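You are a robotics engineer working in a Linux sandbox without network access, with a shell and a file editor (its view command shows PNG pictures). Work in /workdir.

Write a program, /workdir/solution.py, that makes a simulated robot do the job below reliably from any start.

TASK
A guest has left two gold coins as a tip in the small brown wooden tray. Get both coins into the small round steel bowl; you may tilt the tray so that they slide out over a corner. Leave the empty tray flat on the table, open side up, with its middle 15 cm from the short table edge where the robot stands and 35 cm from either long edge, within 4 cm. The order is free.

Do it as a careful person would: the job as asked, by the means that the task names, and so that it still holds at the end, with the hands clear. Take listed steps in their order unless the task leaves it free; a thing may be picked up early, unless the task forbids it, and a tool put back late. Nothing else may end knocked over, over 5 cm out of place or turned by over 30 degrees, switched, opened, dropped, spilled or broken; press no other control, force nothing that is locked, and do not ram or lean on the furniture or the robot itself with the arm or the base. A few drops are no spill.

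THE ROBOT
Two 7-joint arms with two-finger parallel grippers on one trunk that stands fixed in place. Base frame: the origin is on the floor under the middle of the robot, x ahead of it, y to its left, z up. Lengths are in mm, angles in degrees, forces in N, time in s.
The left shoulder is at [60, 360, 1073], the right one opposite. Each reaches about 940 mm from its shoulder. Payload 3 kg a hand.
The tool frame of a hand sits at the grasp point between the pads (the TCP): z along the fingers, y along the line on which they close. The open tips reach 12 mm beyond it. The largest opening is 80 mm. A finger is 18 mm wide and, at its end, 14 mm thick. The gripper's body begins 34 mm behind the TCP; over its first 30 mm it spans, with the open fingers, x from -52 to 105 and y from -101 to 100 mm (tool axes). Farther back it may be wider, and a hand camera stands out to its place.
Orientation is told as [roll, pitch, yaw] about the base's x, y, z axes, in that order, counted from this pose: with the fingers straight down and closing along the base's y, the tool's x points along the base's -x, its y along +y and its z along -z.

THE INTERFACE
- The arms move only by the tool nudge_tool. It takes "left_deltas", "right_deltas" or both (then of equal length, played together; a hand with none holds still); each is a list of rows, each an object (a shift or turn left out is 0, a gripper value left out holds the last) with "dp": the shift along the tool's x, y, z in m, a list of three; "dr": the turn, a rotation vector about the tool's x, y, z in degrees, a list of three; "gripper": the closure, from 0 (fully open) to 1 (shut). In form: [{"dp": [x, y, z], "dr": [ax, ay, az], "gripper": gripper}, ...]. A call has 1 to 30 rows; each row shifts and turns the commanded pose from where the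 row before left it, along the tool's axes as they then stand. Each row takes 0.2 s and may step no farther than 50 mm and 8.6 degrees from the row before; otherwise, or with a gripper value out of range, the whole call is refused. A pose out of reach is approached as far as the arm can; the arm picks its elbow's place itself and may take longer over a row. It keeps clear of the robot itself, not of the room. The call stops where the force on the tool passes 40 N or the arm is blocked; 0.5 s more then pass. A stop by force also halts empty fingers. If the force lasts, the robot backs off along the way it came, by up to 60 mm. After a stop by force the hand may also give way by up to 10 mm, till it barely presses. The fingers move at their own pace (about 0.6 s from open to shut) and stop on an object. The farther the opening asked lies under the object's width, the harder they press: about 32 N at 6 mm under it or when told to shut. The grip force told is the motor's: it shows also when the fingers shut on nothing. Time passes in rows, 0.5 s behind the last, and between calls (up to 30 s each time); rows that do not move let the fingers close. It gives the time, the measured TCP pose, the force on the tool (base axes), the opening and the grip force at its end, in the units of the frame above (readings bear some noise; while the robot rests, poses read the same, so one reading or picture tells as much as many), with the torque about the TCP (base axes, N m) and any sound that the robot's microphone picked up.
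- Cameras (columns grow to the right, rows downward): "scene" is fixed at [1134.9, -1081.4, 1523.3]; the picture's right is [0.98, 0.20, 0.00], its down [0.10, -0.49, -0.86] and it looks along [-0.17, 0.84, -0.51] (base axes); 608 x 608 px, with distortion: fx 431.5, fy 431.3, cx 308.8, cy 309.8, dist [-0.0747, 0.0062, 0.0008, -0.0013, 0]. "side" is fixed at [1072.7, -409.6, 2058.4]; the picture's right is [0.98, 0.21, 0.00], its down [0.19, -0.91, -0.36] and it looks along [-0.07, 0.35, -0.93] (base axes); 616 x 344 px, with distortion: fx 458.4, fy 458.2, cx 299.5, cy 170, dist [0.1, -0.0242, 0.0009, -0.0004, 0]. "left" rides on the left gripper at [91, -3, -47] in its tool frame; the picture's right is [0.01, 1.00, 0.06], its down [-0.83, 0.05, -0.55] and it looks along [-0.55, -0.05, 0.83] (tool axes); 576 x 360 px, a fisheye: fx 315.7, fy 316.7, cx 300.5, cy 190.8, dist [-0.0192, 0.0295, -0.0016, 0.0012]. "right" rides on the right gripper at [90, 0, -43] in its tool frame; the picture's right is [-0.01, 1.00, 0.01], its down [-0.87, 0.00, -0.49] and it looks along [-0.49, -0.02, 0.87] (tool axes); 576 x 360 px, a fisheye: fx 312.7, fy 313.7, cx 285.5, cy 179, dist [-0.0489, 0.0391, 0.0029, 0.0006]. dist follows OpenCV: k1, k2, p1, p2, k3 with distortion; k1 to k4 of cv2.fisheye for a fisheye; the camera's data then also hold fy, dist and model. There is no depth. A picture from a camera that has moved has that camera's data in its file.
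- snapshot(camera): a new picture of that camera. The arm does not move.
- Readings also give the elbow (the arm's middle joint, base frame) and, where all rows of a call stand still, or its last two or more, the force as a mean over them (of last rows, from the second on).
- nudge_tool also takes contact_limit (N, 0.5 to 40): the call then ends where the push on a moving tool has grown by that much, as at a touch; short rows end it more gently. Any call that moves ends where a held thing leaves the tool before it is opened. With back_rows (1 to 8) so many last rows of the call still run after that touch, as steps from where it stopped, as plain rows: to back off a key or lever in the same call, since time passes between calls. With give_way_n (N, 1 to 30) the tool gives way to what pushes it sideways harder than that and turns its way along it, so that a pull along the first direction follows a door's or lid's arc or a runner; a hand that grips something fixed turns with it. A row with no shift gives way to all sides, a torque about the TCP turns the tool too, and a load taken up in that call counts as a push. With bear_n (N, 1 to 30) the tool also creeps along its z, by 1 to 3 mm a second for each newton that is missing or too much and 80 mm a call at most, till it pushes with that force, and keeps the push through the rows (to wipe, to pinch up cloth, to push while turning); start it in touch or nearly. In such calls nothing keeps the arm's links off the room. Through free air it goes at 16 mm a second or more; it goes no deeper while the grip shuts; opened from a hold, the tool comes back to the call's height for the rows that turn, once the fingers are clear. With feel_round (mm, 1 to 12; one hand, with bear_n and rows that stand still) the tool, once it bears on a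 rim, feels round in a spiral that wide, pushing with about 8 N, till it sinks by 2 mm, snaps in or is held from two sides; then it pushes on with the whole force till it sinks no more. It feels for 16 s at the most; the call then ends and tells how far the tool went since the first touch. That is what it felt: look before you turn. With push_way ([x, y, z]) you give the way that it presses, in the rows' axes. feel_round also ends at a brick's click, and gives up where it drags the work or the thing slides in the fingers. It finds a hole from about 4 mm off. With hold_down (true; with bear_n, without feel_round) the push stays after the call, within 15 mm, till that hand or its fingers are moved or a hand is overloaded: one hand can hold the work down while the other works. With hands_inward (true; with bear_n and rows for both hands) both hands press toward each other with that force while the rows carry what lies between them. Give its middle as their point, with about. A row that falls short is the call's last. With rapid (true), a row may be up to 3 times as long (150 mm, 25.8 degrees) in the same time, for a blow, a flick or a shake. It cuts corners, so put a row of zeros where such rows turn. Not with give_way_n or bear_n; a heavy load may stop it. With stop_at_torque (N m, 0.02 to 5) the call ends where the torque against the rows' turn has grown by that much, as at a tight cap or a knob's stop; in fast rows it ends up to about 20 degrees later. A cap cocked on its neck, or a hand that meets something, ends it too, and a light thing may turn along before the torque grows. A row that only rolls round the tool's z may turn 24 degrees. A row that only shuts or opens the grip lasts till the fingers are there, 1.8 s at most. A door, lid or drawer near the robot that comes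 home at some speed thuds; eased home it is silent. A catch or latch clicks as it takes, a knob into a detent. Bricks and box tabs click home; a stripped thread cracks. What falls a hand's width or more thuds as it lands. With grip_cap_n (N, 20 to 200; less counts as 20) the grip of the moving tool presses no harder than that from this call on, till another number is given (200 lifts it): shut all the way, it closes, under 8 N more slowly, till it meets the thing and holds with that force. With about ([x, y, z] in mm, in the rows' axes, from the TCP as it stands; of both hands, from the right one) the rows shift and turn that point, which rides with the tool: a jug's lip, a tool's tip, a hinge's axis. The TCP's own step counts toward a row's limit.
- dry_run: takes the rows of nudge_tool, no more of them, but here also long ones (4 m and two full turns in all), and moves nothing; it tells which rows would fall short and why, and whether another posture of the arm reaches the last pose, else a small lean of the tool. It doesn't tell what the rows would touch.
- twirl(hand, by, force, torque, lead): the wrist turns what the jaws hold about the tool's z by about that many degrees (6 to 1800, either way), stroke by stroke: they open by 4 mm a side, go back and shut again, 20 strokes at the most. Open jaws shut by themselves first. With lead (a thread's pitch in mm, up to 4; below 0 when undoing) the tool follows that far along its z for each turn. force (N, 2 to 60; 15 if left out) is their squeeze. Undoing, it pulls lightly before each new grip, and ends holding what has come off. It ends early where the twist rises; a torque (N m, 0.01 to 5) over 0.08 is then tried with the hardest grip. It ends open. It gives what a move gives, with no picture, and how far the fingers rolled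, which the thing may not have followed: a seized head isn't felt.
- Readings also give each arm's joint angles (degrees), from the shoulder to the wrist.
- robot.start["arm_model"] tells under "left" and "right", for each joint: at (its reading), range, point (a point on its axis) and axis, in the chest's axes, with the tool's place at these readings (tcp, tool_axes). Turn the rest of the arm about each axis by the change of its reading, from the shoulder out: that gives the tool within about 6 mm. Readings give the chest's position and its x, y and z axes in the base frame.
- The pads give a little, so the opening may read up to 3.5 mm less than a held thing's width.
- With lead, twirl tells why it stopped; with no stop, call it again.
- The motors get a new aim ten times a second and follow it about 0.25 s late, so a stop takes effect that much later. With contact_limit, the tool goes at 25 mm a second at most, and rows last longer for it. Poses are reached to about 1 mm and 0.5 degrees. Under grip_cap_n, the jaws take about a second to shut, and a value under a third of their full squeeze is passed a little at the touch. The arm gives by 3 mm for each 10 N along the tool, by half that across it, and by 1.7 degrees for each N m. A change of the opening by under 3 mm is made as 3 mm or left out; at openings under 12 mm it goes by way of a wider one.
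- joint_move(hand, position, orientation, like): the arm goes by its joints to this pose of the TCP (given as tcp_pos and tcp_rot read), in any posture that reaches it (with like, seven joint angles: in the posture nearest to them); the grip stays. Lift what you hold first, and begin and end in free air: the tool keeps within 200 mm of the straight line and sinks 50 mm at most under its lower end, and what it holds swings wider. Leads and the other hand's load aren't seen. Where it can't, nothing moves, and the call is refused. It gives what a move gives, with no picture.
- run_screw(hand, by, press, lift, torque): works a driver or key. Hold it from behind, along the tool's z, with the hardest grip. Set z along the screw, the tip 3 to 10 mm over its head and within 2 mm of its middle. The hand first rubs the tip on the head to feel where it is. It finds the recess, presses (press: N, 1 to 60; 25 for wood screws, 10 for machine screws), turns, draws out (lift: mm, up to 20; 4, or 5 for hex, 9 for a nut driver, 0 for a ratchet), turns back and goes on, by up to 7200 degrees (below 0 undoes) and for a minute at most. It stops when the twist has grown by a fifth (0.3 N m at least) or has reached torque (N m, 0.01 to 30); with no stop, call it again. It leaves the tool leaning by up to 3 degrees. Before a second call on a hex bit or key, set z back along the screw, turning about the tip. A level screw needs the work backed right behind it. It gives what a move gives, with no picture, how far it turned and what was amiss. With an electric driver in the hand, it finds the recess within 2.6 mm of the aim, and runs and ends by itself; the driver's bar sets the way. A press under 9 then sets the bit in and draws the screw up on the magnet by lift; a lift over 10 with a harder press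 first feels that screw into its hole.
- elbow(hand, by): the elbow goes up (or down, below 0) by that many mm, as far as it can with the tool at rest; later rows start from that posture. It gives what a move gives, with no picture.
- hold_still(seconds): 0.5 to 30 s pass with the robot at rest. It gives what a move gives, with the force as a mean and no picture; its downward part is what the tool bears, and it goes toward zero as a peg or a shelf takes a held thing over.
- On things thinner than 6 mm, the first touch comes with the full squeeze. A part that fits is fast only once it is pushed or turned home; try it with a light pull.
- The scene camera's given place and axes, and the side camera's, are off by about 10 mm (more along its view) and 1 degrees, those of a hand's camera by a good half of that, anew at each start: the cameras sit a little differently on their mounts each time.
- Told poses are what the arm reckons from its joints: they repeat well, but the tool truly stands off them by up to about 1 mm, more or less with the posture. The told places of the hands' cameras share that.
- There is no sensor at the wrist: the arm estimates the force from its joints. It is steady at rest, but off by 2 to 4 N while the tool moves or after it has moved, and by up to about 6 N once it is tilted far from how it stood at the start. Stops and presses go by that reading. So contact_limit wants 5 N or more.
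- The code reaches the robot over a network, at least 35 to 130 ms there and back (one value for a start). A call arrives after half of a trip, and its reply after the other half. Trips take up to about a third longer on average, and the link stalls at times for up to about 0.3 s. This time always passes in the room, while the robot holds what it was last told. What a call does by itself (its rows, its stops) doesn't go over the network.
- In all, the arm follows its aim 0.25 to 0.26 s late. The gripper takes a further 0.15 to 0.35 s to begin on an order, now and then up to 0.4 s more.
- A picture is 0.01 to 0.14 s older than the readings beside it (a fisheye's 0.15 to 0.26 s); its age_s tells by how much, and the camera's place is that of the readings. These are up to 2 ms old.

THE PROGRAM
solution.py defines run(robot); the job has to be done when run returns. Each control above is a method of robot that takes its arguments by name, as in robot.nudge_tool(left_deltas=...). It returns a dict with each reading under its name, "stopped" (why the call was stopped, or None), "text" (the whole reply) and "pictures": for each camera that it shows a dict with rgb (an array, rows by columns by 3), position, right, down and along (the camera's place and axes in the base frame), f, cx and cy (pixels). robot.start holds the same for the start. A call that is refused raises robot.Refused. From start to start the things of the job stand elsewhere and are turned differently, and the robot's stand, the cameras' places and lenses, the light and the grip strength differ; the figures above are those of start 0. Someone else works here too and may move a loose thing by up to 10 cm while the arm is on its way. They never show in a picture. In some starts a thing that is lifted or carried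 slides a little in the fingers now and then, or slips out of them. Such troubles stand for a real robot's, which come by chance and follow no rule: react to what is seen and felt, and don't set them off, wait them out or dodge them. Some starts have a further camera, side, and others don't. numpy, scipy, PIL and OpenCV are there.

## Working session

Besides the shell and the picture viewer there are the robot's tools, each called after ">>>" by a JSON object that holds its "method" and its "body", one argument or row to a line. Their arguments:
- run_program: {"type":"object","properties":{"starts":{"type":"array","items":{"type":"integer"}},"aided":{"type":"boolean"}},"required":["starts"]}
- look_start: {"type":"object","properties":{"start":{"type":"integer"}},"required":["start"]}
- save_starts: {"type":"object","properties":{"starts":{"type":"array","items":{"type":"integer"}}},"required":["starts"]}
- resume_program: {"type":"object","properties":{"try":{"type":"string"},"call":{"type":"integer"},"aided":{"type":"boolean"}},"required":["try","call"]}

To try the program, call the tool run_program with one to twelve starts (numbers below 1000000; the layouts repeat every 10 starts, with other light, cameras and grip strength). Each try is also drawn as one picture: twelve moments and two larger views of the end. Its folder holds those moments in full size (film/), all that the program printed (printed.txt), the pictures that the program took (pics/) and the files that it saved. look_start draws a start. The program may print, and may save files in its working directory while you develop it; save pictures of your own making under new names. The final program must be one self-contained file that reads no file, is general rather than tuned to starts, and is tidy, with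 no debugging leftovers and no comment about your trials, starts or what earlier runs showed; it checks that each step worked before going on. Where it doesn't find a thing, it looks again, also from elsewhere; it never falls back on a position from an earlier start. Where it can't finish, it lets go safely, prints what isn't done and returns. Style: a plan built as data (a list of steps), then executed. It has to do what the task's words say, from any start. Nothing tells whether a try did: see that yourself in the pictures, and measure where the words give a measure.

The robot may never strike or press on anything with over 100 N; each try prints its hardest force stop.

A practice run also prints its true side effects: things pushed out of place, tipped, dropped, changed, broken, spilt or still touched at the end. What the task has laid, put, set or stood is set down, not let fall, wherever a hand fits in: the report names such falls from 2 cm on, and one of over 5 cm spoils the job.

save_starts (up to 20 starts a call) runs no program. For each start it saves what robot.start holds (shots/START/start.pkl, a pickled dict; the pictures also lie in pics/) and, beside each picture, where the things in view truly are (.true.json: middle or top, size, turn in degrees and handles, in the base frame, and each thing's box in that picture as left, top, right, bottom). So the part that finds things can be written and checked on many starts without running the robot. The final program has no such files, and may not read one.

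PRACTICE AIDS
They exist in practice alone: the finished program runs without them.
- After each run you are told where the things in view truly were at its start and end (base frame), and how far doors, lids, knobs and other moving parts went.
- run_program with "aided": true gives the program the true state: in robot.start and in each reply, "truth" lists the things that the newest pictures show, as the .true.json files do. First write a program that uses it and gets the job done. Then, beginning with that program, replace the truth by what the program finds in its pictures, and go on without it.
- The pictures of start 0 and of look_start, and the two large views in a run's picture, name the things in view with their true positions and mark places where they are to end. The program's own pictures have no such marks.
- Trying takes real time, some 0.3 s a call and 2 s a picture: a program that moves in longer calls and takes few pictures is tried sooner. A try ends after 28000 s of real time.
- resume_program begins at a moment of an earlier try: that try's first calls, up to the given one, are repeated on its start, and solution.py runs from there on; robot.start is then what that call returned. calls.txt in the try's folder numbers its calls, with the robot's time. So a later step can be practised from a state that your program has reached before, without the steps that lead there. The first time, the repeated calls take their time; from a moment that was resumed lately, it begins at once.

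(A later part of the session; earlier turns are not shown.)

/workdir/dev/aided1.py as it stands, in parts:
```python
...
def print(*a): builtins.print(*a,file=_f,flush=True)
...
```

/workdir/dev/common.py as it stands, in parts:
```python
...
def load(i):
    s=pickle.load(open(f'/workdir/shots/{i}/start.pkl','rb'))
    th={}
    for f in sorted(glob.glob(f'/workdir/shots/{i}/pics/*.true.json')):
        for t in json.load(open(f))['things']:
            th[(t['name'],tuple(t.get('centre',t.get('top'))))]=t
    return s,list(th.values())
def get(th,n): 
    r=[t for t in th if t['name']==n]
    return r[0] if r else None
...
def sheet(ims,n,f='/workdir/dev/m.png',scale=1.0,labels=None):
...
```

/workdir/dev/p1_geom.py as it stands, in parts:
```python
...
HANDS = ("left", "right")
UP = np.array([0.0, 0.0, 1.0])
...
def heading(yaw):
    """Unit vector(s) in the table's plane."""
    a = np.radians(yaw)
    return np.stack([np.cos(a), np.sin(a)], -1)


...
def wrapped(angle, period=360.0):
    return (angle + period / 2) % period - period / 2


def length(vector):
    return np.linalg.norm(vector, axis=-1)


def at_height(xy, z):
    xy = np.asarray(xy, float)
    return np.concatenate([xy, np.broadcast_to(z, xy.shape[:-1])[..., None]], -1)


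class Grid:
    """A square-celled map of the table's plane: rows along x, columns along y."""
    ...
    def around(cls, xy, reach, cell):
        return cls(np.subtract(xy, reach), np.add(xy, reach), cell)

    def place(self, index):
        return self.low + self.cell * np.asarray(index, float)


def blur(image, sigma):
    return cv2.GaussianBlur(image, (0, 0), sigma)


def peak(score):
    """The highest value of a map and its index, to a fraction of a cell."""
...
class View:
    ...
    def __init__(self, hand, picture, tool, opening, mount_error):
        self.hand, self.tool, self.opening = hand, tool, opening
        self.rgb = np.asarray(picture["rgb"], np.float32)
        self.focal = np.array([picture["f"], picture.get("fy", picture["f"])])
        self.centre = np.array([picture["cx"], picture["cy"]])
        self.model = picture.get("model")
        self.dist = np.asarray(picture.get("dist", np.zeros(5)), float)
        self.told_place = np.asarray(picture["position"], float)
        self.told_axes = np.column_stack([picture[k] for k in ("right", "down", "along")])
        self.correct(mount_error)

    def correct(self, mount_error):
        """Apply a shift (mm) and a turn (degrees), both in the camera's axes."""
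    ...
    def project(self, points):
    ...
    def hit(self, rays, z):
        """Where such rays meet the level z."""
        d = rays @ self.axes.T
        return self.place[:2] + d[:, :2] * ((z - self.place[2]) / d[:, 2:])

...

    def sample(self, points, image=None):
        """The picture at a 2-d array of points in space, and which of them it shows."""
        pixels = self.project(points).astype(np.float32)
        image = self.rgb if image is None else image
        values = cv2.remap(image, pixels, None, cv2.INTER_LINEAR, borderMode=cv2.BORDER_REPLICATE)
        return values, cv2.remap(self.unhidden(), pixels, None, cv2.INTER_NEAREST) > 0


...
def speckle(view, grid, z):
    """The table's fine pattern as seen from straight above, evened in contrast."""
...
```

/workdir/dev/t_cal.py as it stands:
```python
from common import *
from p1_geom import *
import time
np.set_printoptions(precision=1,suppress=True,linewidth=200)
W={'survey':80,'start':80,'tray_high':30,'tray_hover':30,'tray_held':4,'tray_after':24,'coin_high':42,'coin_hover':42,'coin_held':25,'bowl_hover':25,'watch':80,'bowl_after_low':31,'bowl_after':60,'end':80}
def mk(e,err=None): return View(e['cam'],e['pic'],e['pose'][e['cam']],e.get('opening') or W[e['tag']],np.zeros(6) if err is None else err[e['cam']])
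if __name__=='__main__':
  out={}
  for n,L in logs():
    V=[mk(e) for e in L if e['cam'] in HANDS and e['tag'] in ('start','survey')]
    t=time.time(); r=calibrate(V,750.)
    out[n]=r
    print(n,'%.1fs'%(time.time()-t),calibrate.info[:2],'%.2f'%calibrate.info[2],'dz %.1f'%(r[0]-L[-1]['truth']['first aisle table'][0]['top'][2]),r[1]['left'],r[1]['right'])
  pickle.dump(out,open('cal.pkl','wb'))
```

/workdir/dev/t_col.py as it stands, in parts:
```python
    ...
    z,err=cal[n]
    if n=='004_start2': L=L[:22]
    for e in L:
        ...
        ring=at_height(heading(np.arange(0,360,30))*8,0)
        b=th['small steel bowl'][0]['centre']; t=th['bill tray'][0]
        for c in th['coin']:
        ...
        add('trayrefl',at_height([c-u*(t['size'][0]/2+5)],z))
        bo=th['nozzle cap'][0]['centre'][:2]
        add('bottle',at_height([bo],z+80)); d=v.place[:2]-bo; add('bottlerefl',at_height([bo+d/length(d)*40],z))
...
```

View /workdir/dev/m.png

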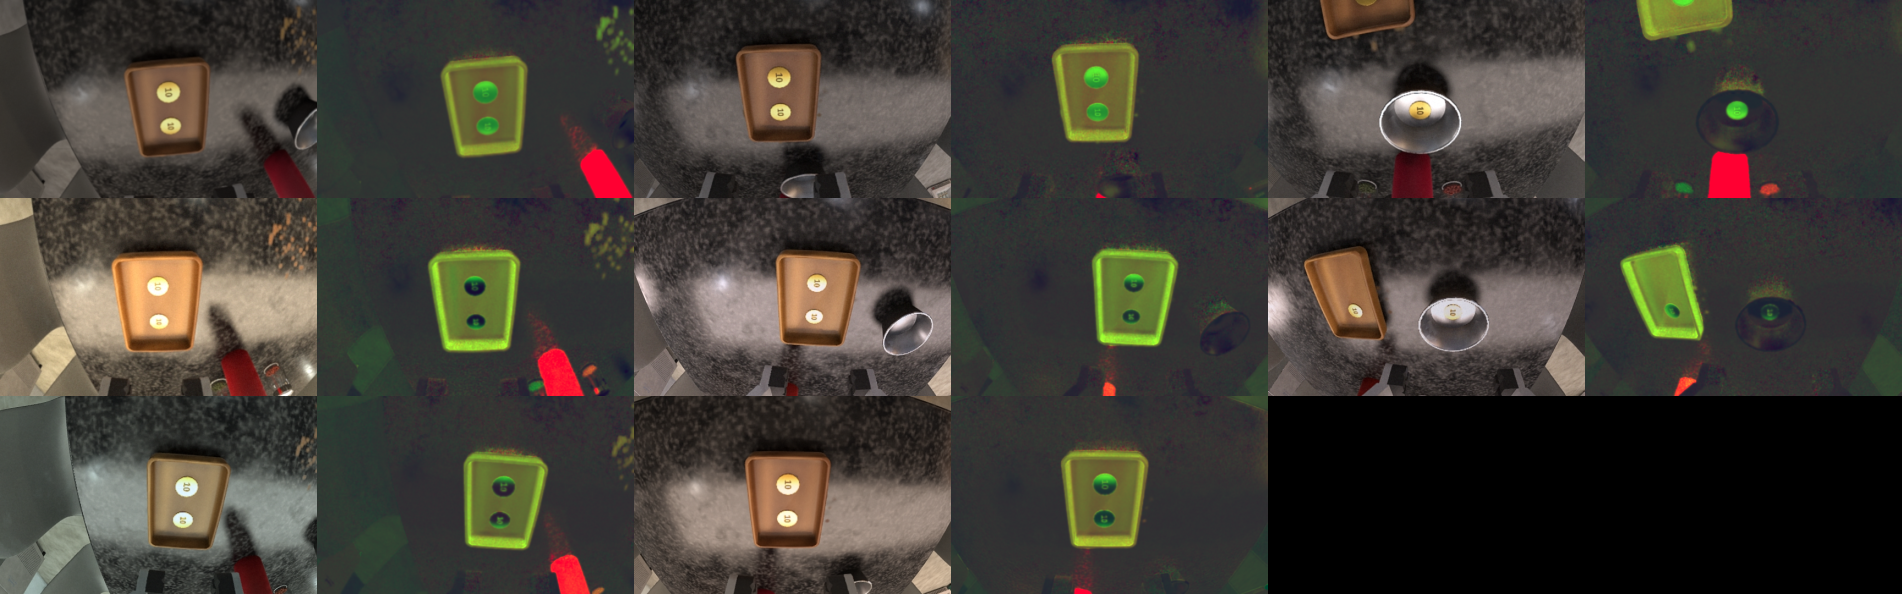

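View /workdir/dev/m2.png

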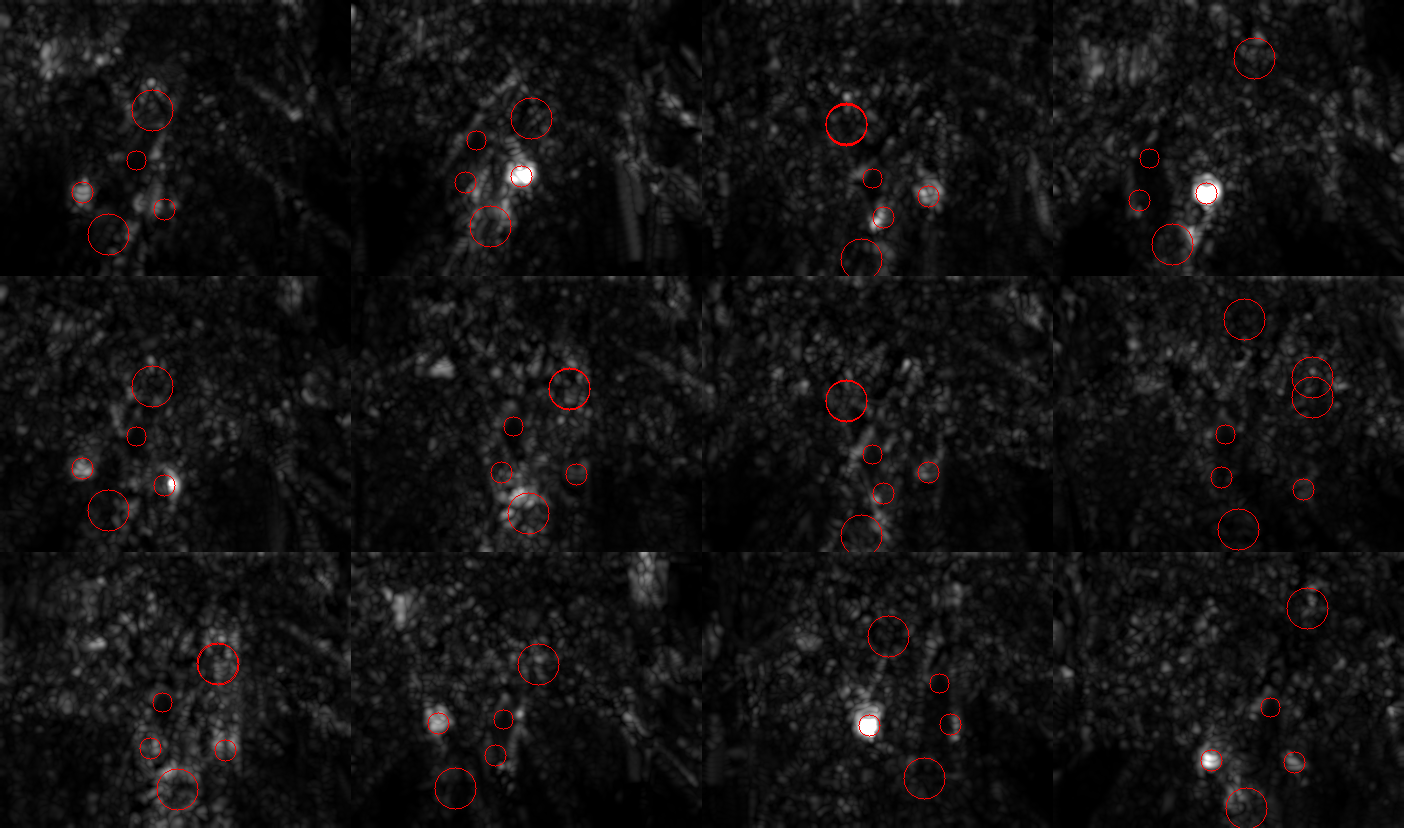

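```bash
cd /workdir/dev; python3 - <<'E'
s=open('p1_geom.py').read()
s=s.replace('''        self.correct(mount_error)

    def correct''','''        self.cast = np.zeros(2)
        self.correct(mount_error)

    def correct''')
s=s.replace('''    def sample(self, points, image=None):''','''    def tints(self):
        """Logarithms of red over green, green over blue, and green, without the colour cast."""
        logs = np.log(blur(self.rgb, 0.7) + 6)
        ratios = logs[..., :2] - logs[..., 1:] - self.cast
        return np.dstack([ratios, logs[..., 1]]).astype(np.float32)

    def sample(self, points, image=None):''')
open('p1_geom.py','w').write(s)
E
cat > p2_find.py <<'E'
from p1_geom import *
TABLE_WIDTH = 700.0
#---
@dataclass
class Table:
    edge: np.ndarray        # middle of the short edge at the robot
    yaw: float
    z: float

    def inset(self, xy):
        """How far points lie inside the near and the long edges."""
        d = xy - self.edge
        return np.minimum(d @ heading(self.yaw), TABLE_WIDTH / 2 - np.abs(d @ heading(self.yaw + 90)))

    def grid(self, cell):
        """A map of the part of the table that the hands can get to."""
        return Grid(self.edge - (50, 420), self.edge + (600, 420), cell)


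def find_table(views, z):
    """The table is where the speckle of all views coincides."""
    grid = Grid((200, -650), (1000, 650), 2.0)
    maps = [speckle(view, grid, z) for view in views]
    fine = np.array([f * seen for f, seen in maps])
    count = np.sum([seen for _, seen in maps], 0, dtype=np.float32)
    pairs = np.maximum(blur(count * (count - 1), 2), 4)
    agreement = blur(fine.sum(0) ** 2 - (fine ** 2).sum(0), 2) / pairs
    ahead, across = np.arange(250.0, 800.0, 2.0), np.arange(-600.0, 600.0, 2.0)
    span = int(TABLE_WIDTH / 2.0)
    fits = []
    for yaw in np.arange(-20.0, 20.1, 0.5):
        xy = ahead[:, None, None] * heading(yaw) + across[:, None] * heading(yaw + 90)
        index = ((xy - grid.low) / grid.cell)[..., ::-1].astype(np.float32)
        turned = cv2.remap(agreement, index, None, cv2.INTER_LINEAR)
        rise = ndimage.gaussian_filter1d(turned[:, np.abs(across) < 350].mean(1), 2, order=1)
        i = rise.argmax()
        sides = ndimage.gaussian_filter1d(turned[i:i + 150].mean(0), 2, order=1)
        j = (sides[:-span] - sides[span:]).argmax()
        edge = ahead[i] * heading(yaw) + (across[j] + TABLE_WIDTH / 2) * heading(yaw + 90)
        fits.append(([rise[i], sides[j], -sides[j + span]], Table(edge, yaw, z)))
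    steps, table = max(fits, key=lambda fit: sum(fit[0]))
    find_table.info = steps
    return table if min(steps) > 0.015 else None


def colour_cast(views, table):
    """The tint that these views give the grey table."""
    xy = table.grid(8.0).xy
    samples = [view.sample(at_height(xy, table.z)) for view in views]
    logs = np.log(np.concatenate([rgb[seen & (table.inset(xy) > 0)] for rgb, seen in samples]) + 6)
    return np.median(logs[:, :2] - logs[:, 1:], 0)


# ---------------------------------------------------------------- the tray

def disc(diameter):
    size = int(diameter) // 2 * 2 + 1
    return cv2.getStructuringElement(cv2.MORPH_ELLIPSE, (size, size))


def outlines(mask, narrowest):
    """Outlines (as cell indices) of a mask's filled blobs, without their narrower parts."""
    solid = ndimage.binary_fill_holes(mask).astype(np.uint8)
    solid = cv2.morphologyEx(solid, cv2.MORPH_OPEN, disc(narrowest))
    contours, _ = cv2.findContours(solid, cv2.RETR_EXTERNAL, cv2.CHAIN_APPROX_NONE)
    return [np.ascontiguousarray(c[:, 0, ::-1]) for c in contours]


def box_distance(points, half):
    """Signed distance of points from a box about the origin."""
    over = np.abs(points) - half
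    return length(np.maximum(over, 0)) + np.minimum(over.max(-1), 0)


@dataclass
class Tray:
    xy: np.ndarray
    yaw: float              # of the long side
    size: np.ndarray

    WALL = 4.0              # also the thickness of the floor
    CORNER = 9.0
    ASPECT = 1.44

    @property
    def height(self):
        return self.size[0] / 6

    @property
    def axes(self):
        return heading([self.yaw, self.yaw + 90])

    def distance(self, xy):
        """Signed distance from the outer face of the wall."""
        return box_distance((xy - self.xy) @ self.axes.T, self.size / 2 - self.CORNER) - self.CORNER


def fit_tray(view, rays, z, guess):
    """The tray whose silhouette these rays graze, and the share of them that do."""
    def gaps(x):
        tray = Tray(x[:2], x[2], x[3:])
        levels = z + tray.height * np.linspace(0.1, 0.95, 4)
        return np.min([tray.distance(view.hit(rays, level)) for level in levels], 0)

    def misfit(x):
        shape = np.full(20, (x[3] - Tray.ASPECT * x[4]) / 4)
        return np.concatenate([gaps(x), shape, (x[3:] - guess.size) / 5])

    x = np.array([*guess.xy, guess.yaw, *guess.size])
    for tolerance in (5.0, 1.0):
        x = least_squares(misfit, x, loss="cauchy", f_scale=tolerance, max_nfev=40).x
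    return Tray(x[:2], wrapped(x[2], 180), x[3:]), np.mean(np.abs(gaps(x)) < 3)


def find_tray(view, table, expected=None):
    """The wood-coloured blob of a tray's size and shape. An expected one may show in part."""
    grid = table.grid(1.5)
    level = table.z + 20
    tints, seen = view.sample(at_height(grid.xy, level), view.tints())
    seen &= table.inset(grid.xy) > -25
    red, yellow = tints[..., 0], tints[..., 1]
    wood = seen & (red + yellow > 0.27) & (red > 0.09) & (red < 0.75) & (yellow > 0.05)
    inner = ndimage.minimum_filter(seen, 5, mode="constant")
    found = []
    for outline in outlines(wood, 9):
        free = outline[inner[tuple(outline.T)]]
        if cv2.contourArea(outline) * grid.cell ** 2 < 4000 or len(free) * grid.cell < (130 if expected else 300):
            continue
        middle, sides, yaw = cv2.minAreaRect(outline)
        rough = Tray(grid.place(middle), yaw + 90 * (sides[1] > sides[0]), np.sort(sides)[::-1] * grid.cell - 6)
        rays = view.rays(view.project(at_height(grid.place(free), level)))
        tray, share = fit_tray(view, rays, table.z, expected or rough)
        find_tray.info = share
        if share > 0.65 and 105 < tray.size[0] < 165 and abs(tray.size[0] / tray.size[1] - Tray.ASPECT) < 0.15:
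            found.append((share, tray))
    return max(found, key=lambda f: f[0])[1] if found else None


# ---------------------------------------------------------------- round things

@dataclass
class Round:
    xy: np.ndarray
    radius: float
    height: float           # of its top, over the table


BRIGHT_RING = ((-4.0, -0.5), (0.0, 1.0), (4.0, -0.5))     # (mm from the circle, weight)
BRIGHT_DISC = ((-2.2, 1.0), (2.2, -1.0))


def circle_votes(feature, seen, cell, radius, profile, contrast):
    """For each cell, the share of the circle round it across which the feature has that profile."""
    margin = int((radius + 5) / cell) + 2
    rows, columns = feature.shape
    padded = np.pad(np.where(seen, feature, np.nan), margin, constant_values=np.nan)
    ways = heading(np.arange(0, 360, 10))
    votes, voters = np.zeros((2, rows, columns), np.float32)
    for way in ways:
        response = 0
        for offset, weight in profile:
            i, j = margin + np.rint(way * (radius + offset) / cell).astype(int)
            response = response + weight * padded[i:i + rows, j:j + columns]
        known = ~np.isnan(response)
        votes += np.where(known, np.clip(response / contrast, -1, 1), 0)
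        voters += known
    return votes / np.maximum(voters, 0.65 * len(ways))


def fit_circle(view, feature, guess, z, profile, contrast):
    """Refine a circle on the picture. Returns it and the share of its outline that shows."""
    ways = heading(np.arange(0, 360, 5))
    x, share = np.append(guess.xy, guess.radius), 0.0
    for search in (4.0, 2.5):
        radii = x[2] + np.arange(-search, search + 0.01, 0.25)
        response, usable = 0, True
        for offset, weight in profile:
            points = x[:2] + ways[:, None] * (radii + 0.6 * offset)[:, None]
            values, seen = view.sample(at_height(points, z + guess.height), feature)
            response, usable = response + weight * values, usable & seen.all(1)
        response = ndimage.gaussian_filter1d(response, 2, axis=1, mode="nearest")
        usable &= response.max(1) > 0.6 * contrast
        if usable.sum() < 15:
            return guess, 0.0
        points = (x[:2] + ways * radii[response.argmax(1), None])[usable]
        fit = least_squares(lambda c, p=points: length(p - c[:2]) - c[2], x, loss="cauchy", f_scale=0.5)
        x, share = fit.x, np.sum(np.abs(fit.fun) < 0.5 + 0.02 * guess.radius) / len(ways)
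    return Round(x[:2], x[2], guess.height), share


def find_bowl(view, table, like=None):
    """The thin bright ring of the bowl's rim; like is the bowl as measured before."""
    radii, height = ([like.radius], like.height) if like else ([36, 38, 40, 42, 44], 36.0)
    grid = table.grid(1.5)
    light = np.log(view.rgb.mean(-1) + 10)
    values, seen = view.sample(at_height(grid.xy, table.z + height), light)
    values = blur(values, 0.7)
    on_table = table.inset(grid.xy) > 0
    votes = [peak(on_table * circle_votes(values, seen, grid.cell, r, BRIGHT_RING, 0.2)) + (r,) for r in radii]
    vote, index, radius = max(votes, key=lambda v: v[0])
    bowl, share = fit_circle(view, light, Round(grid.place(index), radius, height), table.z, BRIGHT_RING, 0.15)
    find_bowl.info = (vote, share, bowl)
    return bowl if vote > 0.55 and share > 0.35 and abs(bowl.radius - radius) < 3 else None


def measure_bowl(views, table):
    """The bowl's place, radius and height from where the sight lines of several views cross."""
    sightings = [(view.place, find_bowl(view, table)) for view in views]
    sightings = [(place, bowl) for place, bowl in sightings if bowl]
    groups = [[s for s in sightings if length(s[1].xy - bowl.xy) < 12] for _, bowl in sightings]
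    group = max(groups, key=len, default=[])
    if len(group) < 3:
        return None
    eyes = np.array([place for place, _ in group]) - table.z * UP
    middles = np.array([bowl.xy for _, bowl in group])
    assumed = group[0][1].height

    def scale(height):
        return (eyes[:, 2] - height) / (eyes[:, 2] - assumed)

    def misfit(x):
        crossing = eyes[:, :2] + (middles - eyes[:, :2]) * scale(x[2])[:, None]
        return np.append(crossing - x[:2], (x[2] - assumed) / 5)

    x = least_squares(misfit, np.append(middles[-1], assumed), loss="soft_l1").x
    return Round(x[:2], np.median(scale(x[2]) * [bowl.radius for _, bowl in group]), x[2])


def goldness(tints):
    return tints[..., 1] - 1.3 * tints[..., 0]


def find_coins(view, table, tray, least=0.7):
    """Gold discs in the tray or on the table of which that share of the outline shows."""
    grid = table.grid(1.0)
    tints = view.tints()
    shine = goldness(tints) + 0.6 * tints[..., 2]
    values, seen = view.sample(at_height(grid.xy, table.z + 4), shine)
    values = blur(values, 0.7)
    votes = np.max([circle_votes(values, seen, grid.cell, r, BRIGHT_DISC, 0.2) for r in (12.5, 14.5)], 0)
    votes = blur(votes, 0.8) * (table.inset(grid.xy) > 0)
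    coins = []
    find_coins.info = []
    for _ in range(10):
        vote, index = peak(votes)
        if vote < 0.35:
            break
        spot = grid.place(index)
        votes[length(grid.xy - spot) < 12] = 0
        in_tray = bool(tray and tray.distance(spot) < 0)
        height = COIN_THICKNESS + Tray.WALL * in_tray
        xy = view.hit(view.rays(view.project(at_height(spot, table.z + 4))), table.z + height)[0]
        coin, share = fit_circle(view, shine, Round(xy, 13.3, height), table.z, BRIGHT_DISC, 0.12)
        face = at_height(Grid.around(coin.xy, 7, 1.0).xy, table.z + height)
        tint = np.median(view.sample(face, tints)[0], (0, 1))
        gold = goldness(tint) > 0.15 and tint[2] > np.log(60)
        glaring = in_tray and tint[2] > np.log(200) and tint[0] < 0.1
        find_coins.info.append((coin, vote, share, tint, (gold or glaring) and share > least and 11 < coin.radius < 16))
        if (gold or glaring) and share > least and 11 < coin.radius < 16:
            if all(length(coin.xy - other.xy) > 5 for other in coins):
                coins.append(coin)
    return coins


def gold_in_bowl(view, table, bowl):
    """The area (mm^2) of the bowl's floor that looks gold."""
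    grid = Grid.around(bowl.xy, bowl.radius, 1.0)
    tints, seen = view.sample(at_height(grid.xy, table.z + 6), view.tints())
    floor = seen & (length(grid.xy - bowl.xy) < 0.75 * bowl.radius)
    if not floor.any():
        return 0
    gold = goldness(tints)[floor]
    return int(np.sum(gold > np.percentile(gold, 25) + 0.2))


def find_standing(view, table):
    """The red bottle and the spice jars, each by the foot of its coloured blob."""
    grid = table.grid(2.0)
    tints, seen = view.sample(at_height(grid.xy, table.z + 3), view.tints())
    seen &= table.inset(grid.xy) > 5
    red, yellow = blur(tints[..., 0], 1), blur(tints[..., 1], 1)
    ketchup = (red > 0.7) & (yellow < 0.25 * red)
    apart = ~ndimage.maximum_filter(cv2.morphologyEx(ketchup.astype(np.uint8), cv2.MORPH_OPEN, disc(21)) > 0, 9)
    spice = apart & (tints[..., 2] < np.log(85)) & ((red - yellow > 0.22) & (yellow > 0.08) | (yellow > 0.2) & (red < 0.03))
    things = []
    for mask, narrowest, radius, height in ((ketchup, 44, 29.0, 215.0), (spice, 18, 30.0, 88.0)):
        for outline in outlines(mask & seen, narrowest / grid.cell):
            points = grid.place(outline)
            away = length(points - view.place[:2])
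            foot = points[away < away.min() + 10].mean(0)
            way = (foot - view.place[:2]) / length(foot - view.place[:2])
            things.append(Round(view.place[:2] + way * (away.min() + 0.63 * narrowest), radius, height))
    return things
E
sed -i 's/^TABLE_WIDTH = 700.0/TABLE_WIDTH = 700.0; COIN_THICKNESS = 2.0/' p2_find.py
cat > t_find.py <<'E'
from t_cal import *
from p2_find import *
import sys
cal=pickle.load(open('cal.pkl','rb'))
S={}
def add(k,*v): S.setdefault(k,[]).append(v)
for n,L in logs():
    z,err=cal[n]
    if n=='004_start2': L=L[:22]
    E=[(e,mk(e,err)) for e in L if e['cam'] in HANDS]
    V=[v for e,v in E if e['tag'] in ('start','survey')]
    t=time.time(); tb=find_table(V,z); T=L[-1]['truth']['first aisle table'][0]
    for h in HANDS:
        c=colour_cast([v for v in V if v.hand==h],tb)
        for e,v in E:
            if v.hand==h: v.cast=c
    bw=measure_bowl(V,tb)
    print(n,'%.1fs'%(time.time()-t),'edge',tb.edge+150*heading(tb.yaw)-(T['top'][:2]-450*heading(T['yaw'])),tb.yaw,T['yaw'],np.array(find_table.info)*100,'bowl',bw.xy-L[5]['truth']['small steel bowl'][0]['centre'][:2],'%.1f %.1f'%(bw.radius,bw.height))
    for e,v in E:
        th=e['truth']; tag=e['tag']; tt=th['bill tray'][0]; TT=Tray(np.array(tt['centre'][:2]),tt['yaw'],np.array(tt['size'][:2]))
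        if tag=='tray_held': continue
        tr=find_tray(v,tb,Tray(TT.xy+3,TT.yaw+2,TT.size+1) if 'hover' in tag else None)
        if tr: add('tray '+tag,*(tr.xy-TT.xy),tr.yaw-TT.yaw,*(tr.size-TT.size),find_tray.info*10)
        else: add('tray miss '+tag,0)
        b=find_bowl(v,tb,bw); vote,share,bb=find_bowl.info; B=th['small steel bowl'][0]['centre'][:2]
        ok=length(bb.xy-B)<10
        add('bowl '+(tag if ok else 'wrong')+(' acc' if b else ' rej'),*((bb.xy-B)*ok),bb.radius,vote*10,share*10)
        if tag in ('survey','tray_high','tray_after','coin_high','coin_hover','bowl_after','watch','end'):
            find_coins(v,tb,TT)
            for c,vote,share,tint,acc in find_coins.info:
                d=min((c.xy-k['centre'][:2] for k in th['coin']),key=length); ok=length(d)<7
                if length(c.xy-B)<45: continue
                add('coin '+(tag if ok else 'wrong')+(' acc' if acc else ' rej'),*(d*ok),c.radius,vote*10,share*10)
        if tag in ('bowl_after','bowl_after_low','bowl_hover') :
            k=sum(length(np.subtract(c['centre'][:2],B))<30 and c['centre'][2]<z+12 for c in th['coin'])
            add(f'gold {tag} {min(k,1)}',gold_in_bowl(v,tb,Round(np.array(B),bw.radius,36)))
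        for o in find_standing(v,tb):
            ref=[t['centre'][:2] for x in L for t in x['truth'].get('nozzle cap' if o.height>100 else 'jar cap',[])]
            d=min((o.xy-r for r in ref),key=length)
            add('stand %d %s'%(o.height,'ok' if length(d)<25 else 'wrong'),*d)
for k in sorted(S):
    a=np.array(S[k],float); print(k.ljust(24),len(a),*( [] if 'miss' in k else ['min',a.min(0),'med',np.median(a,0),'max',a.max(0)]))
E
time python3 t_find.py
```

```text
Traceback (most recent call last):
  File "/workdir/dev/t_find.py", line 14, in <module>
    c=colour_cast([v for v in V if v.hand==h],tb)
  File "/workdir/dev/p2_find.py", line 48, in colour_cast
    xy = table.grid(8.0).xy
         ^^^^^^^^^^
AttributeError: 'NoneType' object has no attribute 'grid'

real	0m1.298s
user	0m1.292s
sys	0m0.179s
```

```bash
cd /workdir/dev; sed -i 's/min(steps) > 0.015/min(steps) > 0.002/' p2_find.py; time python3 t_find.py
```

```text
Traceback (most recent call last):
  File "/workdir/dev/t_find.py", line 14, in <module>
    c=colour_cast([v for v in V if v.hand==h],tb)
  File "/workdir/dev/p2_find.py", line 48, in colour_cast
    xy = table.grid(8.0).xy
         ^^^^^^^^^^
AttributeError: 'NoneType' object has no attribute 'grid'

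real	0m1.144s
user	0m1.214s
sys	0m0.198s
```

```bash
cd /workdir/dev; cat > t.py <<'E'
from t_cal import *
from p2_find import *
cal=pickle.load(open('cal.pkl','rb'))
for n,L in logs():
    z,err=cal[n]
    V=[mk(e,err) for e in L if e['cam'] in HANDS and e['tag'] in ('start','survey')]
    print(find_table(V,z),np.array(find_table.info)*100)
E
python3 t.py
```

```text
None [ 1.7 23.4 -0.2]
Table(edge=array([401.1,   2. ]), yaw=np.float64(-4.0), z=np.float64(741.814088626577)) [12.5  3.3  7. ]
Table(edge=array([460.,  72.]), yaw=np.float64(0.0), z=np.float64(739.7969400479989)) [11.1  4.6  5.3]
Table(edge=array([459.5, -24.1]), yaw=np.float64(-4.5), z=np.float64(748.2841143487473)) [9.3 3.1 9. ]
Table(edge=array([448.7,  -9.2]), yaw=np.float64(-4.5), z=np.float64(747.9557015377667)) [11.5  4.3  8.1]
Table(edge=array([428.2,  76.8]), yaw=np.float64(-1.5), z=np.float64(751.4980789700877)) [12.6  6.4  6.7]
Table(edge=array([462.,  72.]), yaw=np.float64(0.0), z=np.float64(740.2088237092639)) [9.3 3.6 7.8]
Table(edge=array([454.5,  77.9]), yaw=np.float64(3.0), z=np.float64(741.5310087376026)) [10.4  4.1 12.3]
Table(edge=array([427. ,  79.1]), yaw=np.float64(-2.0), z=np.float64(750.286150471284)) [12.4  5.5  6.9]
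Table(edge=array([447.1,  -7. ]), yaw=np.float64(-5.0), z=np.float64(737.6131242031644)) [10.8  3.6  5.5]
Table(edge=array([405.4,  93.7]), yaw=np.float64(5.0), z=np.float64(751.0559335120067)) [10.6  4.7 11.1]
None [ 1.9 -0.3 20.4]
Table(edge=array([439.4,  69.8]), yaw=np.float64(0.5), z=np.float64(748.8449998597656)) [11.2  4.8 10.9]
```

```bash
cd /workdir/dev; python3 - <<'E'
s=open('p2_find.py').read()
s=s.replace('''def find_table(views, z):
    """The table is where''','''def rough_table(views, z):
    """The table is where''')
s=s.replace('''    agreement = blur(fine.sum(0) ** 2 - (fine ** 2).sum(0), 2) / pairs
''','''    agreement = np.clip(blur(fine.sum(0) ** 2 - (fine ** 2).sum(0), 2) / pairs, -0.3, 0.5)
''')
a=s.index('        fits.append(([rise'); b=s.index('def colour_cast')
s=s[:a]+'''        fits.append((rise[i] + sides[j] - sides[j + span], Table(edge, yaw, z)))
    return max(fits, key=lambda fit: fit[0])[1]


def find_table(views, z):
    """Fit the near and the long edges to the steps in brightness along the rough outline."""
    rough = rough_table(views, z)
    ahead, left = heading([rough.yaw, rough.yaw + 90])
    stations = [(rough.edge + s * left, left, ahead) for s in range(-300, 301, 40)]
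    stations += [(rough.edge + s * ahead + side * TABLE_WIDTH / 2 * left, ahead, left)
                 for s in range(60, 461, 40) for side in (-1, 1)]
    middle, along, across = np.transpose(stations, (1, 0, 2))[:, :, None, None]
    steps = np.arange(-25.0, 25.5)
    patches = at_height(middle + steps[:, None, None] * along + steps[:, None] * across, z)
    energy = 0
    for view in views:
        rgb, seen = view.sample(patches.reshape(-1, len(steps), 3))
        profile = np.log(rgb.mean(-1) + 10).reshape(patches.shape[:3]).mean(1)
        slope = np.abs(ndimage.gaussian_filter1d(profile, 1.5, order=1, mode="nearest"))
        energy = energy + slope * seen.reshape(len(stations), -1).all(1)[:, None]
    points = (middle[:, 0, 0] + steps[energy.argmax(1), None] * across[:, 0, 0])[energy.max(1) > 0]
    if len(points) < 15:
        return None
    fit = least_squares(lambda x: Table(x[:2], x[2], z).inset(points), [*rough.edge, rough.yaw],
                        loss="soft_l1", f_scale=2.0)
    table = Table(fit.x[:2], fit.x[2], z)
    depth = (points[np.abs(fit.fun) < 6] - table.edge) @ heading(table.yaw)
    find_table.info = np.array([np.sum(depth < 20), np.sum(depth > 20), len(points)]) / 100
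    return table if min(np.sum(depth < 20), np.sum(depth > 20)) >= 8 else None


'''+s[b:]
open('p2_find.py','w').write(s)
E
time python3 t_find.py
```

```text
Traceback (most recent call last):
  File "/workdir/dev/t_find.py", line 14, in <module>
    c=colour_cast([v for v in V if v.hand==h],tb)
  File "/workdir/dev/p2_find.py", line 73, in colour_cast
    xy = table.grid(8.0).xy
         ^^^^^^^^^^
AttributeError: 'NoneType' object has no attribute 'grid'

real	0m1.184s
user	0m1.230s
sys	0m0.229s
```

```bash
cd /workdir/dev; cat > t.py <<'E'
from t_cal import *
from p2_find import *
cal=pickle.load(open('cal.pkl','rb'))
ims=[]
for n,L in logs():
    z,err=cal[n]
    V=[mk(e,err) for e in L if e['cam'] in HANDS and e['tag'] in ('start','survey')]
    r=rough_table(V,z); t=find_table(V,z)
    if t is None:
        print(n,r,np.array(find_table.info)*100)
        grid = Grid((200, -650), (1000, 650), 2.0)
        maps = [speckle(view, grid, z) for view in V]
        fine = np.array([f * seen for f, seen in maps])
        count = np.sum([seen for _, seen in maps], 0, dtype=np.float32)
        pairs = np.maximum(blur(count * (count - 1), 2), 4)
        ims.append(100+300*np.clip(blur(fine.sum(0) ** 2 - (fine ** 2).sum(0), 2) / pairs, -0.3, 0.5))
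sheet(ims,3,scale=0.6)
E
python3 t.py
```

```text
003_start1 Table(edge=array([718.3, 320.1]), yaw=np.float64(19.5), z=np.float64(748.5494708549501)) [ 5.  8. 38.]
```

View /workdir/dev/m.png

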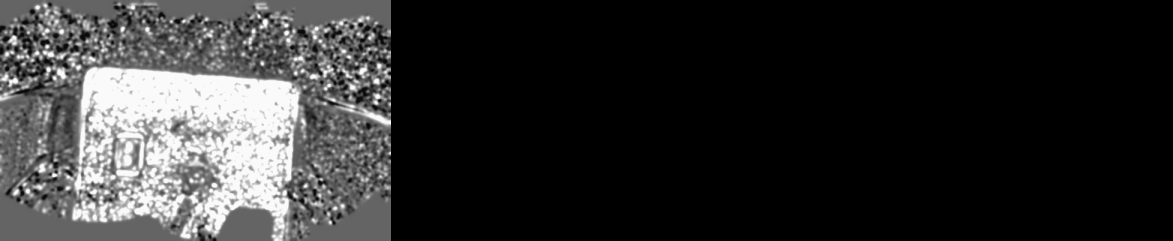

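```bash
cd /workdir/dev; python3 - <<'E'
s=open('p2_find.py').read()
a=s.index('    ahead, across = np.arange(250.0'); b=s.index('    return max(fits, key=lambda fit: fit[0])[1]')
s=s[:a]+'''    evidence = (agreement - 0.2) * (count >= 2)
    ahead, across = np.arange(900.0, 250.0, -2.0), np.arange(-600.0, 600.0, 2.0)
    span = int(TABLE_WIDTH / 2.0)
    fits = []
    for yaw in np.arange(-20.0, 20.1, 0.5):
        xy = ahead[:, None, None] * heading(yaw) + across[:, None] * heading(yaw + 90)
        index = ((xy - grid.low) / grid.cell)[..., ::-1].astype(np.float32)
        sums = cv2.remap(evidence, index, None, cv2.INTER_LINEAR).cumsum(0).cumsum(1)
        enclosed, (i, j) = peak(sums[:, span:] - sums[:, :-span])
        edge = ahead[round(i)] * heading(yaw) + (across[round(j)] + TABLE_WIDTH / 2) * heading(yaw + 90)
        fits.append((enclosed, Table(edge, yaw, z)))
'''+s[b:]
open('p2_find.py','w').write(s)
E
time python3 t_find.py
```

```text
003_start1 2.3s edge [ 0.1 -2.2] -4.584744972999626 -5.0 [16. 22. 38.] bowl [-0.2 -0.2] 42.2 36.6
003_start6 2.2s edge [0.6 0.4] -3.981413467843809 -4.0 [16. 22. 38.] bowl [0.1 0.5] 42.1 36.7
003_start9 2.2s edge [ 0.8 -0.1] 0.021882743554125696 0.0 [16. 22. 38.] bowl [ 1.4 -0.4] 42.1 37.4
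004_start0 2.3s edge [-1.5 -2.7] -4.6120722884041605 -5.0 [16. 22. 38.] bowl [-0.4  0.3] 41.8 36.8
004_start11 2.2s edge [ 0.4 -3.3] -4.53397506458474 -5.0 [16. 22. 38.] bowl [ 0.9 -0.7] 42.0 36.8
004_start13 2.3s edge [ 2.1 -2.2] -1.8879638229614022 -2.0 [16. 22. 38.] bowl [ 0.1 -0.7] 41.9 37.3
004_start19 2.2s edge [0.1 0.2] 0.029693838065589475 0.0 [16. 22. 38.] bowl [ 0.1 -0.4] 41.9 36.7
004_start2 2.3s edge [-0.1  2.8] 3.4403255698556685 4.0 [16. 22. 38.] bowl [-0.2 -0.5] 41.7 37.2
004_start3 2.2s edge [ 0.7 -1.4] -1.8291194055453426 -2.0 [16. 22. 38.] bowl [-0.7  0.8] 41.9 36.9
004_start4 2.2s edge [1.1 0.6] -5.159917646588717 -5.0 [16. 22. 38.] bowl [ 0.5 -0.4] 42.0 37.0
004_start5 2.3s edge [ 1.3 -2.4] 5.152239967691645 5.0 [16. 20. 38.] bowl [-0.8 -0.3] 41.8 37.0
004_start7 2.3s edge [ 0.3 -0.6] 2.0387277487581845 2.0 [16. 22. 38.] bowl [-0.   0.6] 41.8 37.7
004_start8 2.3s edge [-0.4  3.8] 0.8059824354143259 1.0 [16. 22. 38.] bowl [-0.5  1.7] 42.0 36.9
bowl bowl_after acc      24 min [-0.6 -0.8 41.8  9.3  9.7] med [ 0.5  0.4 42.1  9.9 10. ] max [ 1.6  3.6 42.4 10.  10. ]
bowl bowl_after_low acc  20 min [-0.5 -0.5 41.6  6.3  4. ] med [ 1.5  0.4 42.4  9.   5.3] max [ 3.5  1.2 43.6  9.8  6.8]
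bowl bowl_after_low rej  1 min [ 1.1 -0.1 42.5  5.2  4.3] med [ 1.1 -0.1 42.5  5.2  4.3] max [ 1.1 -0.1 42.5  5.2  4.3]
bowl bowl_hover acc      21 min [-0.3 -0.7 41.6  6.1  3.6] med [ 1.4  0.3 42.3  7.8  4.7] max [ 4.2  2.1 43.7  9.6  6. ]
bowl bowl_hover rej      2 min [ 2.  -0.5 42.8  4.9  3.3] med [ 2.  -0.4 42.9  4.9  3.5] max [ 2.  -0.2 42.9  4.9  3.6]
bowl coin_held acc       2 min [-2.  -2.  42.1  8.4  4.4] med [-1.1 -0.5 42.2  8.8  5.4] max [-0.2  0.9 42.3  9.2  6.4]
bowl coin_held rej       1 min [-2.1  6.5 46.8  5.2  3.1] med [-2.1  6.5 46.8  5.2  3.1] max [-2.1  6.5 46.8  5.2  3.1]
bowl coin_high acc       14 min [-0.6 -1.1 41.2  6.   3.6] med [ 0.3  0.6 42.1  9.9  6.7] max [ 2.7  2.7 42.6 10.   9.9]
bowl coin_high rej       9 min [ 0.4 -2.9 40.5  3.8  2.1] med [ 1.   0.5 42.9  5.6  3.2] max [ 2.9  4.3 44.9  6.3  3.3]
bowl coin_hover acc      2 min [-0.7  0.5 41.8  8.3  4.6] med [-0.5  0.7 41.9  8.8  5.8] max [-0.3  0.9 41.9  9.3  7.1]
bowl coin_hover rej      1 min [ 0.6  4.1 43.6  5.5  3.3] med [ 0.6  4.1 43.6  5.5  3.3] max [ 0.6  4.1 43.6  5.5  3.3]
bowl end acc             21 min [-1.8 -2.2 41.3  7.3  4.2] med [ 0.4 -0.  41.9  9.6  6.9] max [ 2.5  2.6 43.6 10.  10. ]
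bowl end rej             1 min [-3.5  1.6 44.2  6.9  3.2] med [-3.5  1.6 44.2  6.9  3.2] max [-3.5  1.6 44.2  6.9  3.2]
bowl start acc           26 min [-0.9 -0.9 41.7  7.3  4. ] med [ 0.2  0.  41.9  9.8  8.9] max [ 1.3  2.4 42.4 10.  10. ]
bowl survey acc          87 min [-1.7 -3.1 41.   5.6  3.6] med [-0.1 -0.1 41.9  9.8  8.2] max [ 1.8  2.4 44.  10.  10. ]
bowl survey rej          3 min [-0.4 -1.1 41.4  4.3  2.1] med [ 1.  -0.6 43.8  4.7  2.8] max [ 2.5  3.1 44.2  5.   2.8]
bowl tray_after acc      10 min [-1.5 -0.7 41.2  6.4  3.9] med [-0.3  0.1 42.   9.6  7. ] max [ 1.4  1.7 42.3 10.   9.6]
bowl tray_after rej      4 min [-2.9 -0.7 39.8  4.3  2.9] med [ 0.4  0.1 41.4  4.9  3.1] max [ 0.8  0.9 42.8  6.4  3.2]
bowl tray_high acc       11 min [-0.9 -0.7 41.6  6.8  4. ] med [ 0.5  0.1 42.1 10.   8.1] max [ 1.9  2.6 42.4 10.   9.7]
bowl tray_hover acc      1 min [-2.  -1.1 41.8  7.5  4.2] med [-2.  -1.1 41.8  7.5  4.2] max [-2.  -1.1 41.8  7.5  4.2]
bowl tray_hover rej      2 min [-2.8 -5.  41.8  3.9  2.4] med [ 2.7 -3.7 45.9  5.1  2.4] max [ 8.2 -2.3 50.   6.3  2.4]
bowl watch acc           13 min [-1.3 -3.7 41.4  5.5  3.6] med [ 0.1 -0.6 41.6  5.9  4.3] max [ 1.7  2.7 42.3  6.8  5.3]
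bowl watch rej           9 min [-3.  -1.6 40.6  4.1  2.1] med [-0.7  0.8 42.1  5.   2.6] max [ 0.2  6.  47.   5.5  4.7]
bowl wrong rej           87 min [-0.   0.  36.   3.   1.5] med [ 0.   0.  41.9  3.8  2.5] max [-0.   0.  47.   5.3  4.7]
coin bowl_after acc      3 min [-0.7 -0.3 12.6 10.  10. ] med [ 0.1 -0.2 13.4 10.  10. ] max [ 0.5  1.  14.  10.  10. ]
coin bowl_after rej      1 min [ 0.3  0.1 13.4  9.3  5.6] med [ 0.3  0.1 13.4  9.3  5.6] max [ 0.3  0.1 13.4  9.3  5.6]
coin coin_high acc       38 min [-0.6 -1.  12.6  9.8 10. ] med [ 0.6  0.2 13.7 10.  10. ] max [ 1.7  2.1 14.5 10.  10. ]
coin coin_hover acc      38 min [-1.7 -1.  12.3  9.9  9.9] med [ 0.4  0.3 13.4 10.  10. ] max [ 1.6  2.  14.3 10.  10. ]
coin survey acc          171 min [-3.2 -1.7 12.4  4.7  7.1] med [-0.2 -0.1 14.  10.   9.7] max [ 2.9  3.5 15.4 10.  10. ]
coin survey rej          25 min [-3.7 -3.4 11.7  6.2  2.2] med [-0.5  0.7 14.   9.7  6. ] max [ 1.2  3.  17.8 10.   6.9]
coin tray_after acc      30 min [-1.  -1.  12.4  9.9  9.9] med [-0.   0.  13.5 10.  10. ] max [ 1.4  1.1 14.4 10.  10. ]
coin tray_high acc       30 min [-0.9 -0.9 12.5  9.7 10. ] med [ 0.3 -0.1 13.7 10.  10. ] max [ 1.8  1.5 14.4 10.  10. ]
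coin watch acc           9 min [-0.9 -1.8 13.8 10.   7.2] med [ 0.5 -0.4 14.6 10.   8.1] max [ 1.6  2.2 15.1 10.   9.2]
coin watch rej           4 min [ 0.1 -1.5 14.8  9.9  4.7] med [ 0.8 -0.6 14.9 10.   5.7] max [ 0.9  0.6 15.4 10.   6.9]
coin wrong acc           1 min [-0.   0.  11.5  6.3  7.1] med [ 0.   0.  11.5  6.3  7.1] max [-0.   0.  11.5  6.3  7.1]
coin wrong rej           1864 min [0.  0.  5.8 4.4 0. ] med [ 0.   0.  13.3  6.2  3.3] max [   0.     0.  5232.7    9.8    6.8]
gold bowl_after 1        24 min [88.] med [435.] max [826.]
gold bowl_after_low 1    24 min [97.] med [552.] max [844.]
gold bowl_hover 0        13 min [0.] med [3.] max [60.]
gold bowl_hover 1        12 min [86.] med [514.] max [719.]
stand 215 ok             175 min [-6.3 -9. ] med [-1.7 -0.8] max [24.4  9. ]
stand 215 wrong          19 min [ 17.2 -50.6] med [73.5 -1.4] max [192.6  51. ]
stand 88 ok              152 min [-1.3 -5.4] med [4.3 1.3] max [21.9 11.8]
stand 88 wrong           13 min [-99.1 -24. ] med [-88.9  -7.4] max [20.3 39.1]
tray bowl_after          4 min [-0.5 -0.7  0.3 -1.2  1.2  9.9] med [ 0.1 -0.6  0.4 -0.5  1.7 10. ] max [ 0.5 -0.1  0.5  0.2  2.5 10. ]
tray bowl_after_low      2 min [ 0.6 -0.7 -1.8  1.2  1.2  9.1] med [ 0.6 -0.  -1.3  1.4  1.3  9.2] max [ 0.6  0.6 -0.7  1.5  1.5  9.2]
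tray bowl_hover          4 min [-24.9  -5.   -2.3   1.5   1.9   7.6] med [-4.1 -1.2 -2.   7.4  5.7  8.3] max [ 0.7  0.9 -1.4 36.  25.5  8.8]
tray coin_held           1 min [ 3.7  0.4  0.2  5.5 -1.2 10. ] med [ 3.7  0.4  0.2  5.5 -1.2 10. ] max [ 3.7  0.4  0.2  5.5 -1.2 10. ]
tray coin_high           25 min [-1.5 -1.3 -0.3 -1.3 -1.6  9.7] med [-0.1  0.4  0.   0.1 -0.4 10. ] max [ 0.8  2.2  0.7  1.   0.8 10. ]
tray coin_hover          25 min [ 0.4 -1.2 -0.9 -1.7 -1.8  9.4] med [ 2.   0.5 -0.  -0.1 -0.4 10. ] max [ 3.9  2.   0.4  4.2  0.4 10. ]
tray end                 24 min [-2.1 -3.8 -1.4 -2.8 -2.3  5.2] med [-0.9  0.1 -0.1 -0.9 -0.2  9.7] max [ 0.9  3.3  2.3  0.5  4.6 10. ]
tray miss bowl_after     20
tray miss bowl_after_low 22
tray miss bowl_hover     21
tray miss coin_held      24
tray miss start          1
tray miss survey         18
tray start               25 min [-1.5 -1.2 -0.7 -3.7 -3.   8.9] med [ 0.4  0.3  0.3 -0.6  0.6  9.5] max [ 1.8  1.6  1.2  2.2  7.8 10. ]
tray survey              86 min [-2.2 -1.6 -1.2 -4.1 -2.8  7.8] med [-0.   0.1  0.1 -0.9 -0.1  9.7] max [ 2.9  2.2  1.6  3.6  9.  10. ]
tray tray_after          15 min [-0.9 -0.6 -0.3 -2.  -1.5  9.9] med [-0.3  0.3 -0.1 -1.3 -1.  10. ] max [ 0.9  1.1  0.4 -0.9  0.1 10. ]
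tray tray_high           15 min [-2.  -0.7 -0.5 -1.3 -2.3  9.4] med [-0.  -0.2 -0.   0.3 -1.3 10. ] max [ 1.2  1.2  0.4  0.7  0.2 10. ]
tray tray_hover          15 min [ 0.1 -0.4 -0.4 -1.2 -0.9  9.2] med [ 1.2  0.9  0.4  0.4 -0.4 10. ] max [ 2.6  1.9  0.8  2.7  0.6 10. ]
tray watch               25 min [-2.5 -4.8 -2.2 -2.6 -3.   4.4] med [-0.8 -0.6  0.  -0.7  1.2  9.2] max [1.4 2.7 1.9 3.4 6.1 9.7]
real	2m46.886s
user	2m43.703s
sys	0m5.593s
```

```bash
cd /workdir/dev; cat > prep.py <<'E'
from t_cal import *
from p2_find import *
cal=pickle.load(open('cal.pkl','rb')); out=[]
for n,L in logs():
    z,err=cal[n]
    V=[mk(e,err) for e in L if e['cam'] in HANDS and e['tag'] in ('start','survey')]
    tb=find_table(V,z); out.append((n,(tb.edge,tb.yaw,tb.z),{h:colour_cast([v for v in V if v.hand==h],tb) for h in HANDS}))
pickle.dump(out,open('prep.pkl','wb'))
E
python3 prep.py; cat >> t_cal.py <<'E'
def each(tags):
    import p2_find
    cal=pickle.load(open('cal.pkl','rb')); P={n:(t,c) for n,t,c in pickle.load(open('prep.pkl','rb'))}
    for n,L in logs():
        if n=='004_start2': L=L[:22]
        for e in L:
            if e['cam'] in HANDS and e['tag'] in tags:
                v=mk(e,cal[n][1]); v.cast=P[n][1][v.hand]; yield n,e['truth'],v,p2_find.Table(*P[n][0])
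E
cat > t.py <<'E'
from t_cal import *
from p2_find import *
ims=[];lab=[]
for n,th,v,tb in each(['bowl_hover']):
    B=np.array(th['small steel bowl'][0]['centre'][:2])
    if not find_bowl(v,tb,Round(B,42,37)):
        c,s=v.sample(at_height(Grid.around(B,60,0.4).xy,tb.z+37)); ims+=[cv2.resize(v.rgb,(480,300))[:,90:390],c*(0.4+0.9*s[...,None])]; lab+=[n,'']
np.set_printoptions(precision=2); S={}
for n,th,v,tb in each(['survey','tray_high','bowl_after','coin_high']):
    T=v.tints()
    for k in ('chilli flakes jar','oregano jar'):
        if k in th:
            c,s=v.sample(at_height(Grid.around(th[k][0]['centre'][:2],8,2).xy,tb.z+10),T)
            if s.all() and np.median(c[...,0])<0.9: S.setdefault(k,[]).append(np.median(c,(0,1)))
for k,a in S.items(): a=np.array(a); a[:,2]=np.exp(a[:,2]); print(k,len(a),np.percentile(a,[5,20,50,80,95],axis=0).T)
sheet(ims,4,labels=lab)
E
python3 t.py
```

```text
chilli flakes jar 37 [[ 0.45  0.5   0.55  0.58  0.64]
 [-0.04  0.08  0.16  0.27  0.4 ]
 [44.14 46.11 49.15 53.29 61.88]]
oregano jar 14 [[-0.11 -0.1  -0.08 -0.07 -0.07]
 [ 0.22  0.23  0.24  0.34  0.36]
 [60.36 61.56 63.85 67.89 71.53]]
```

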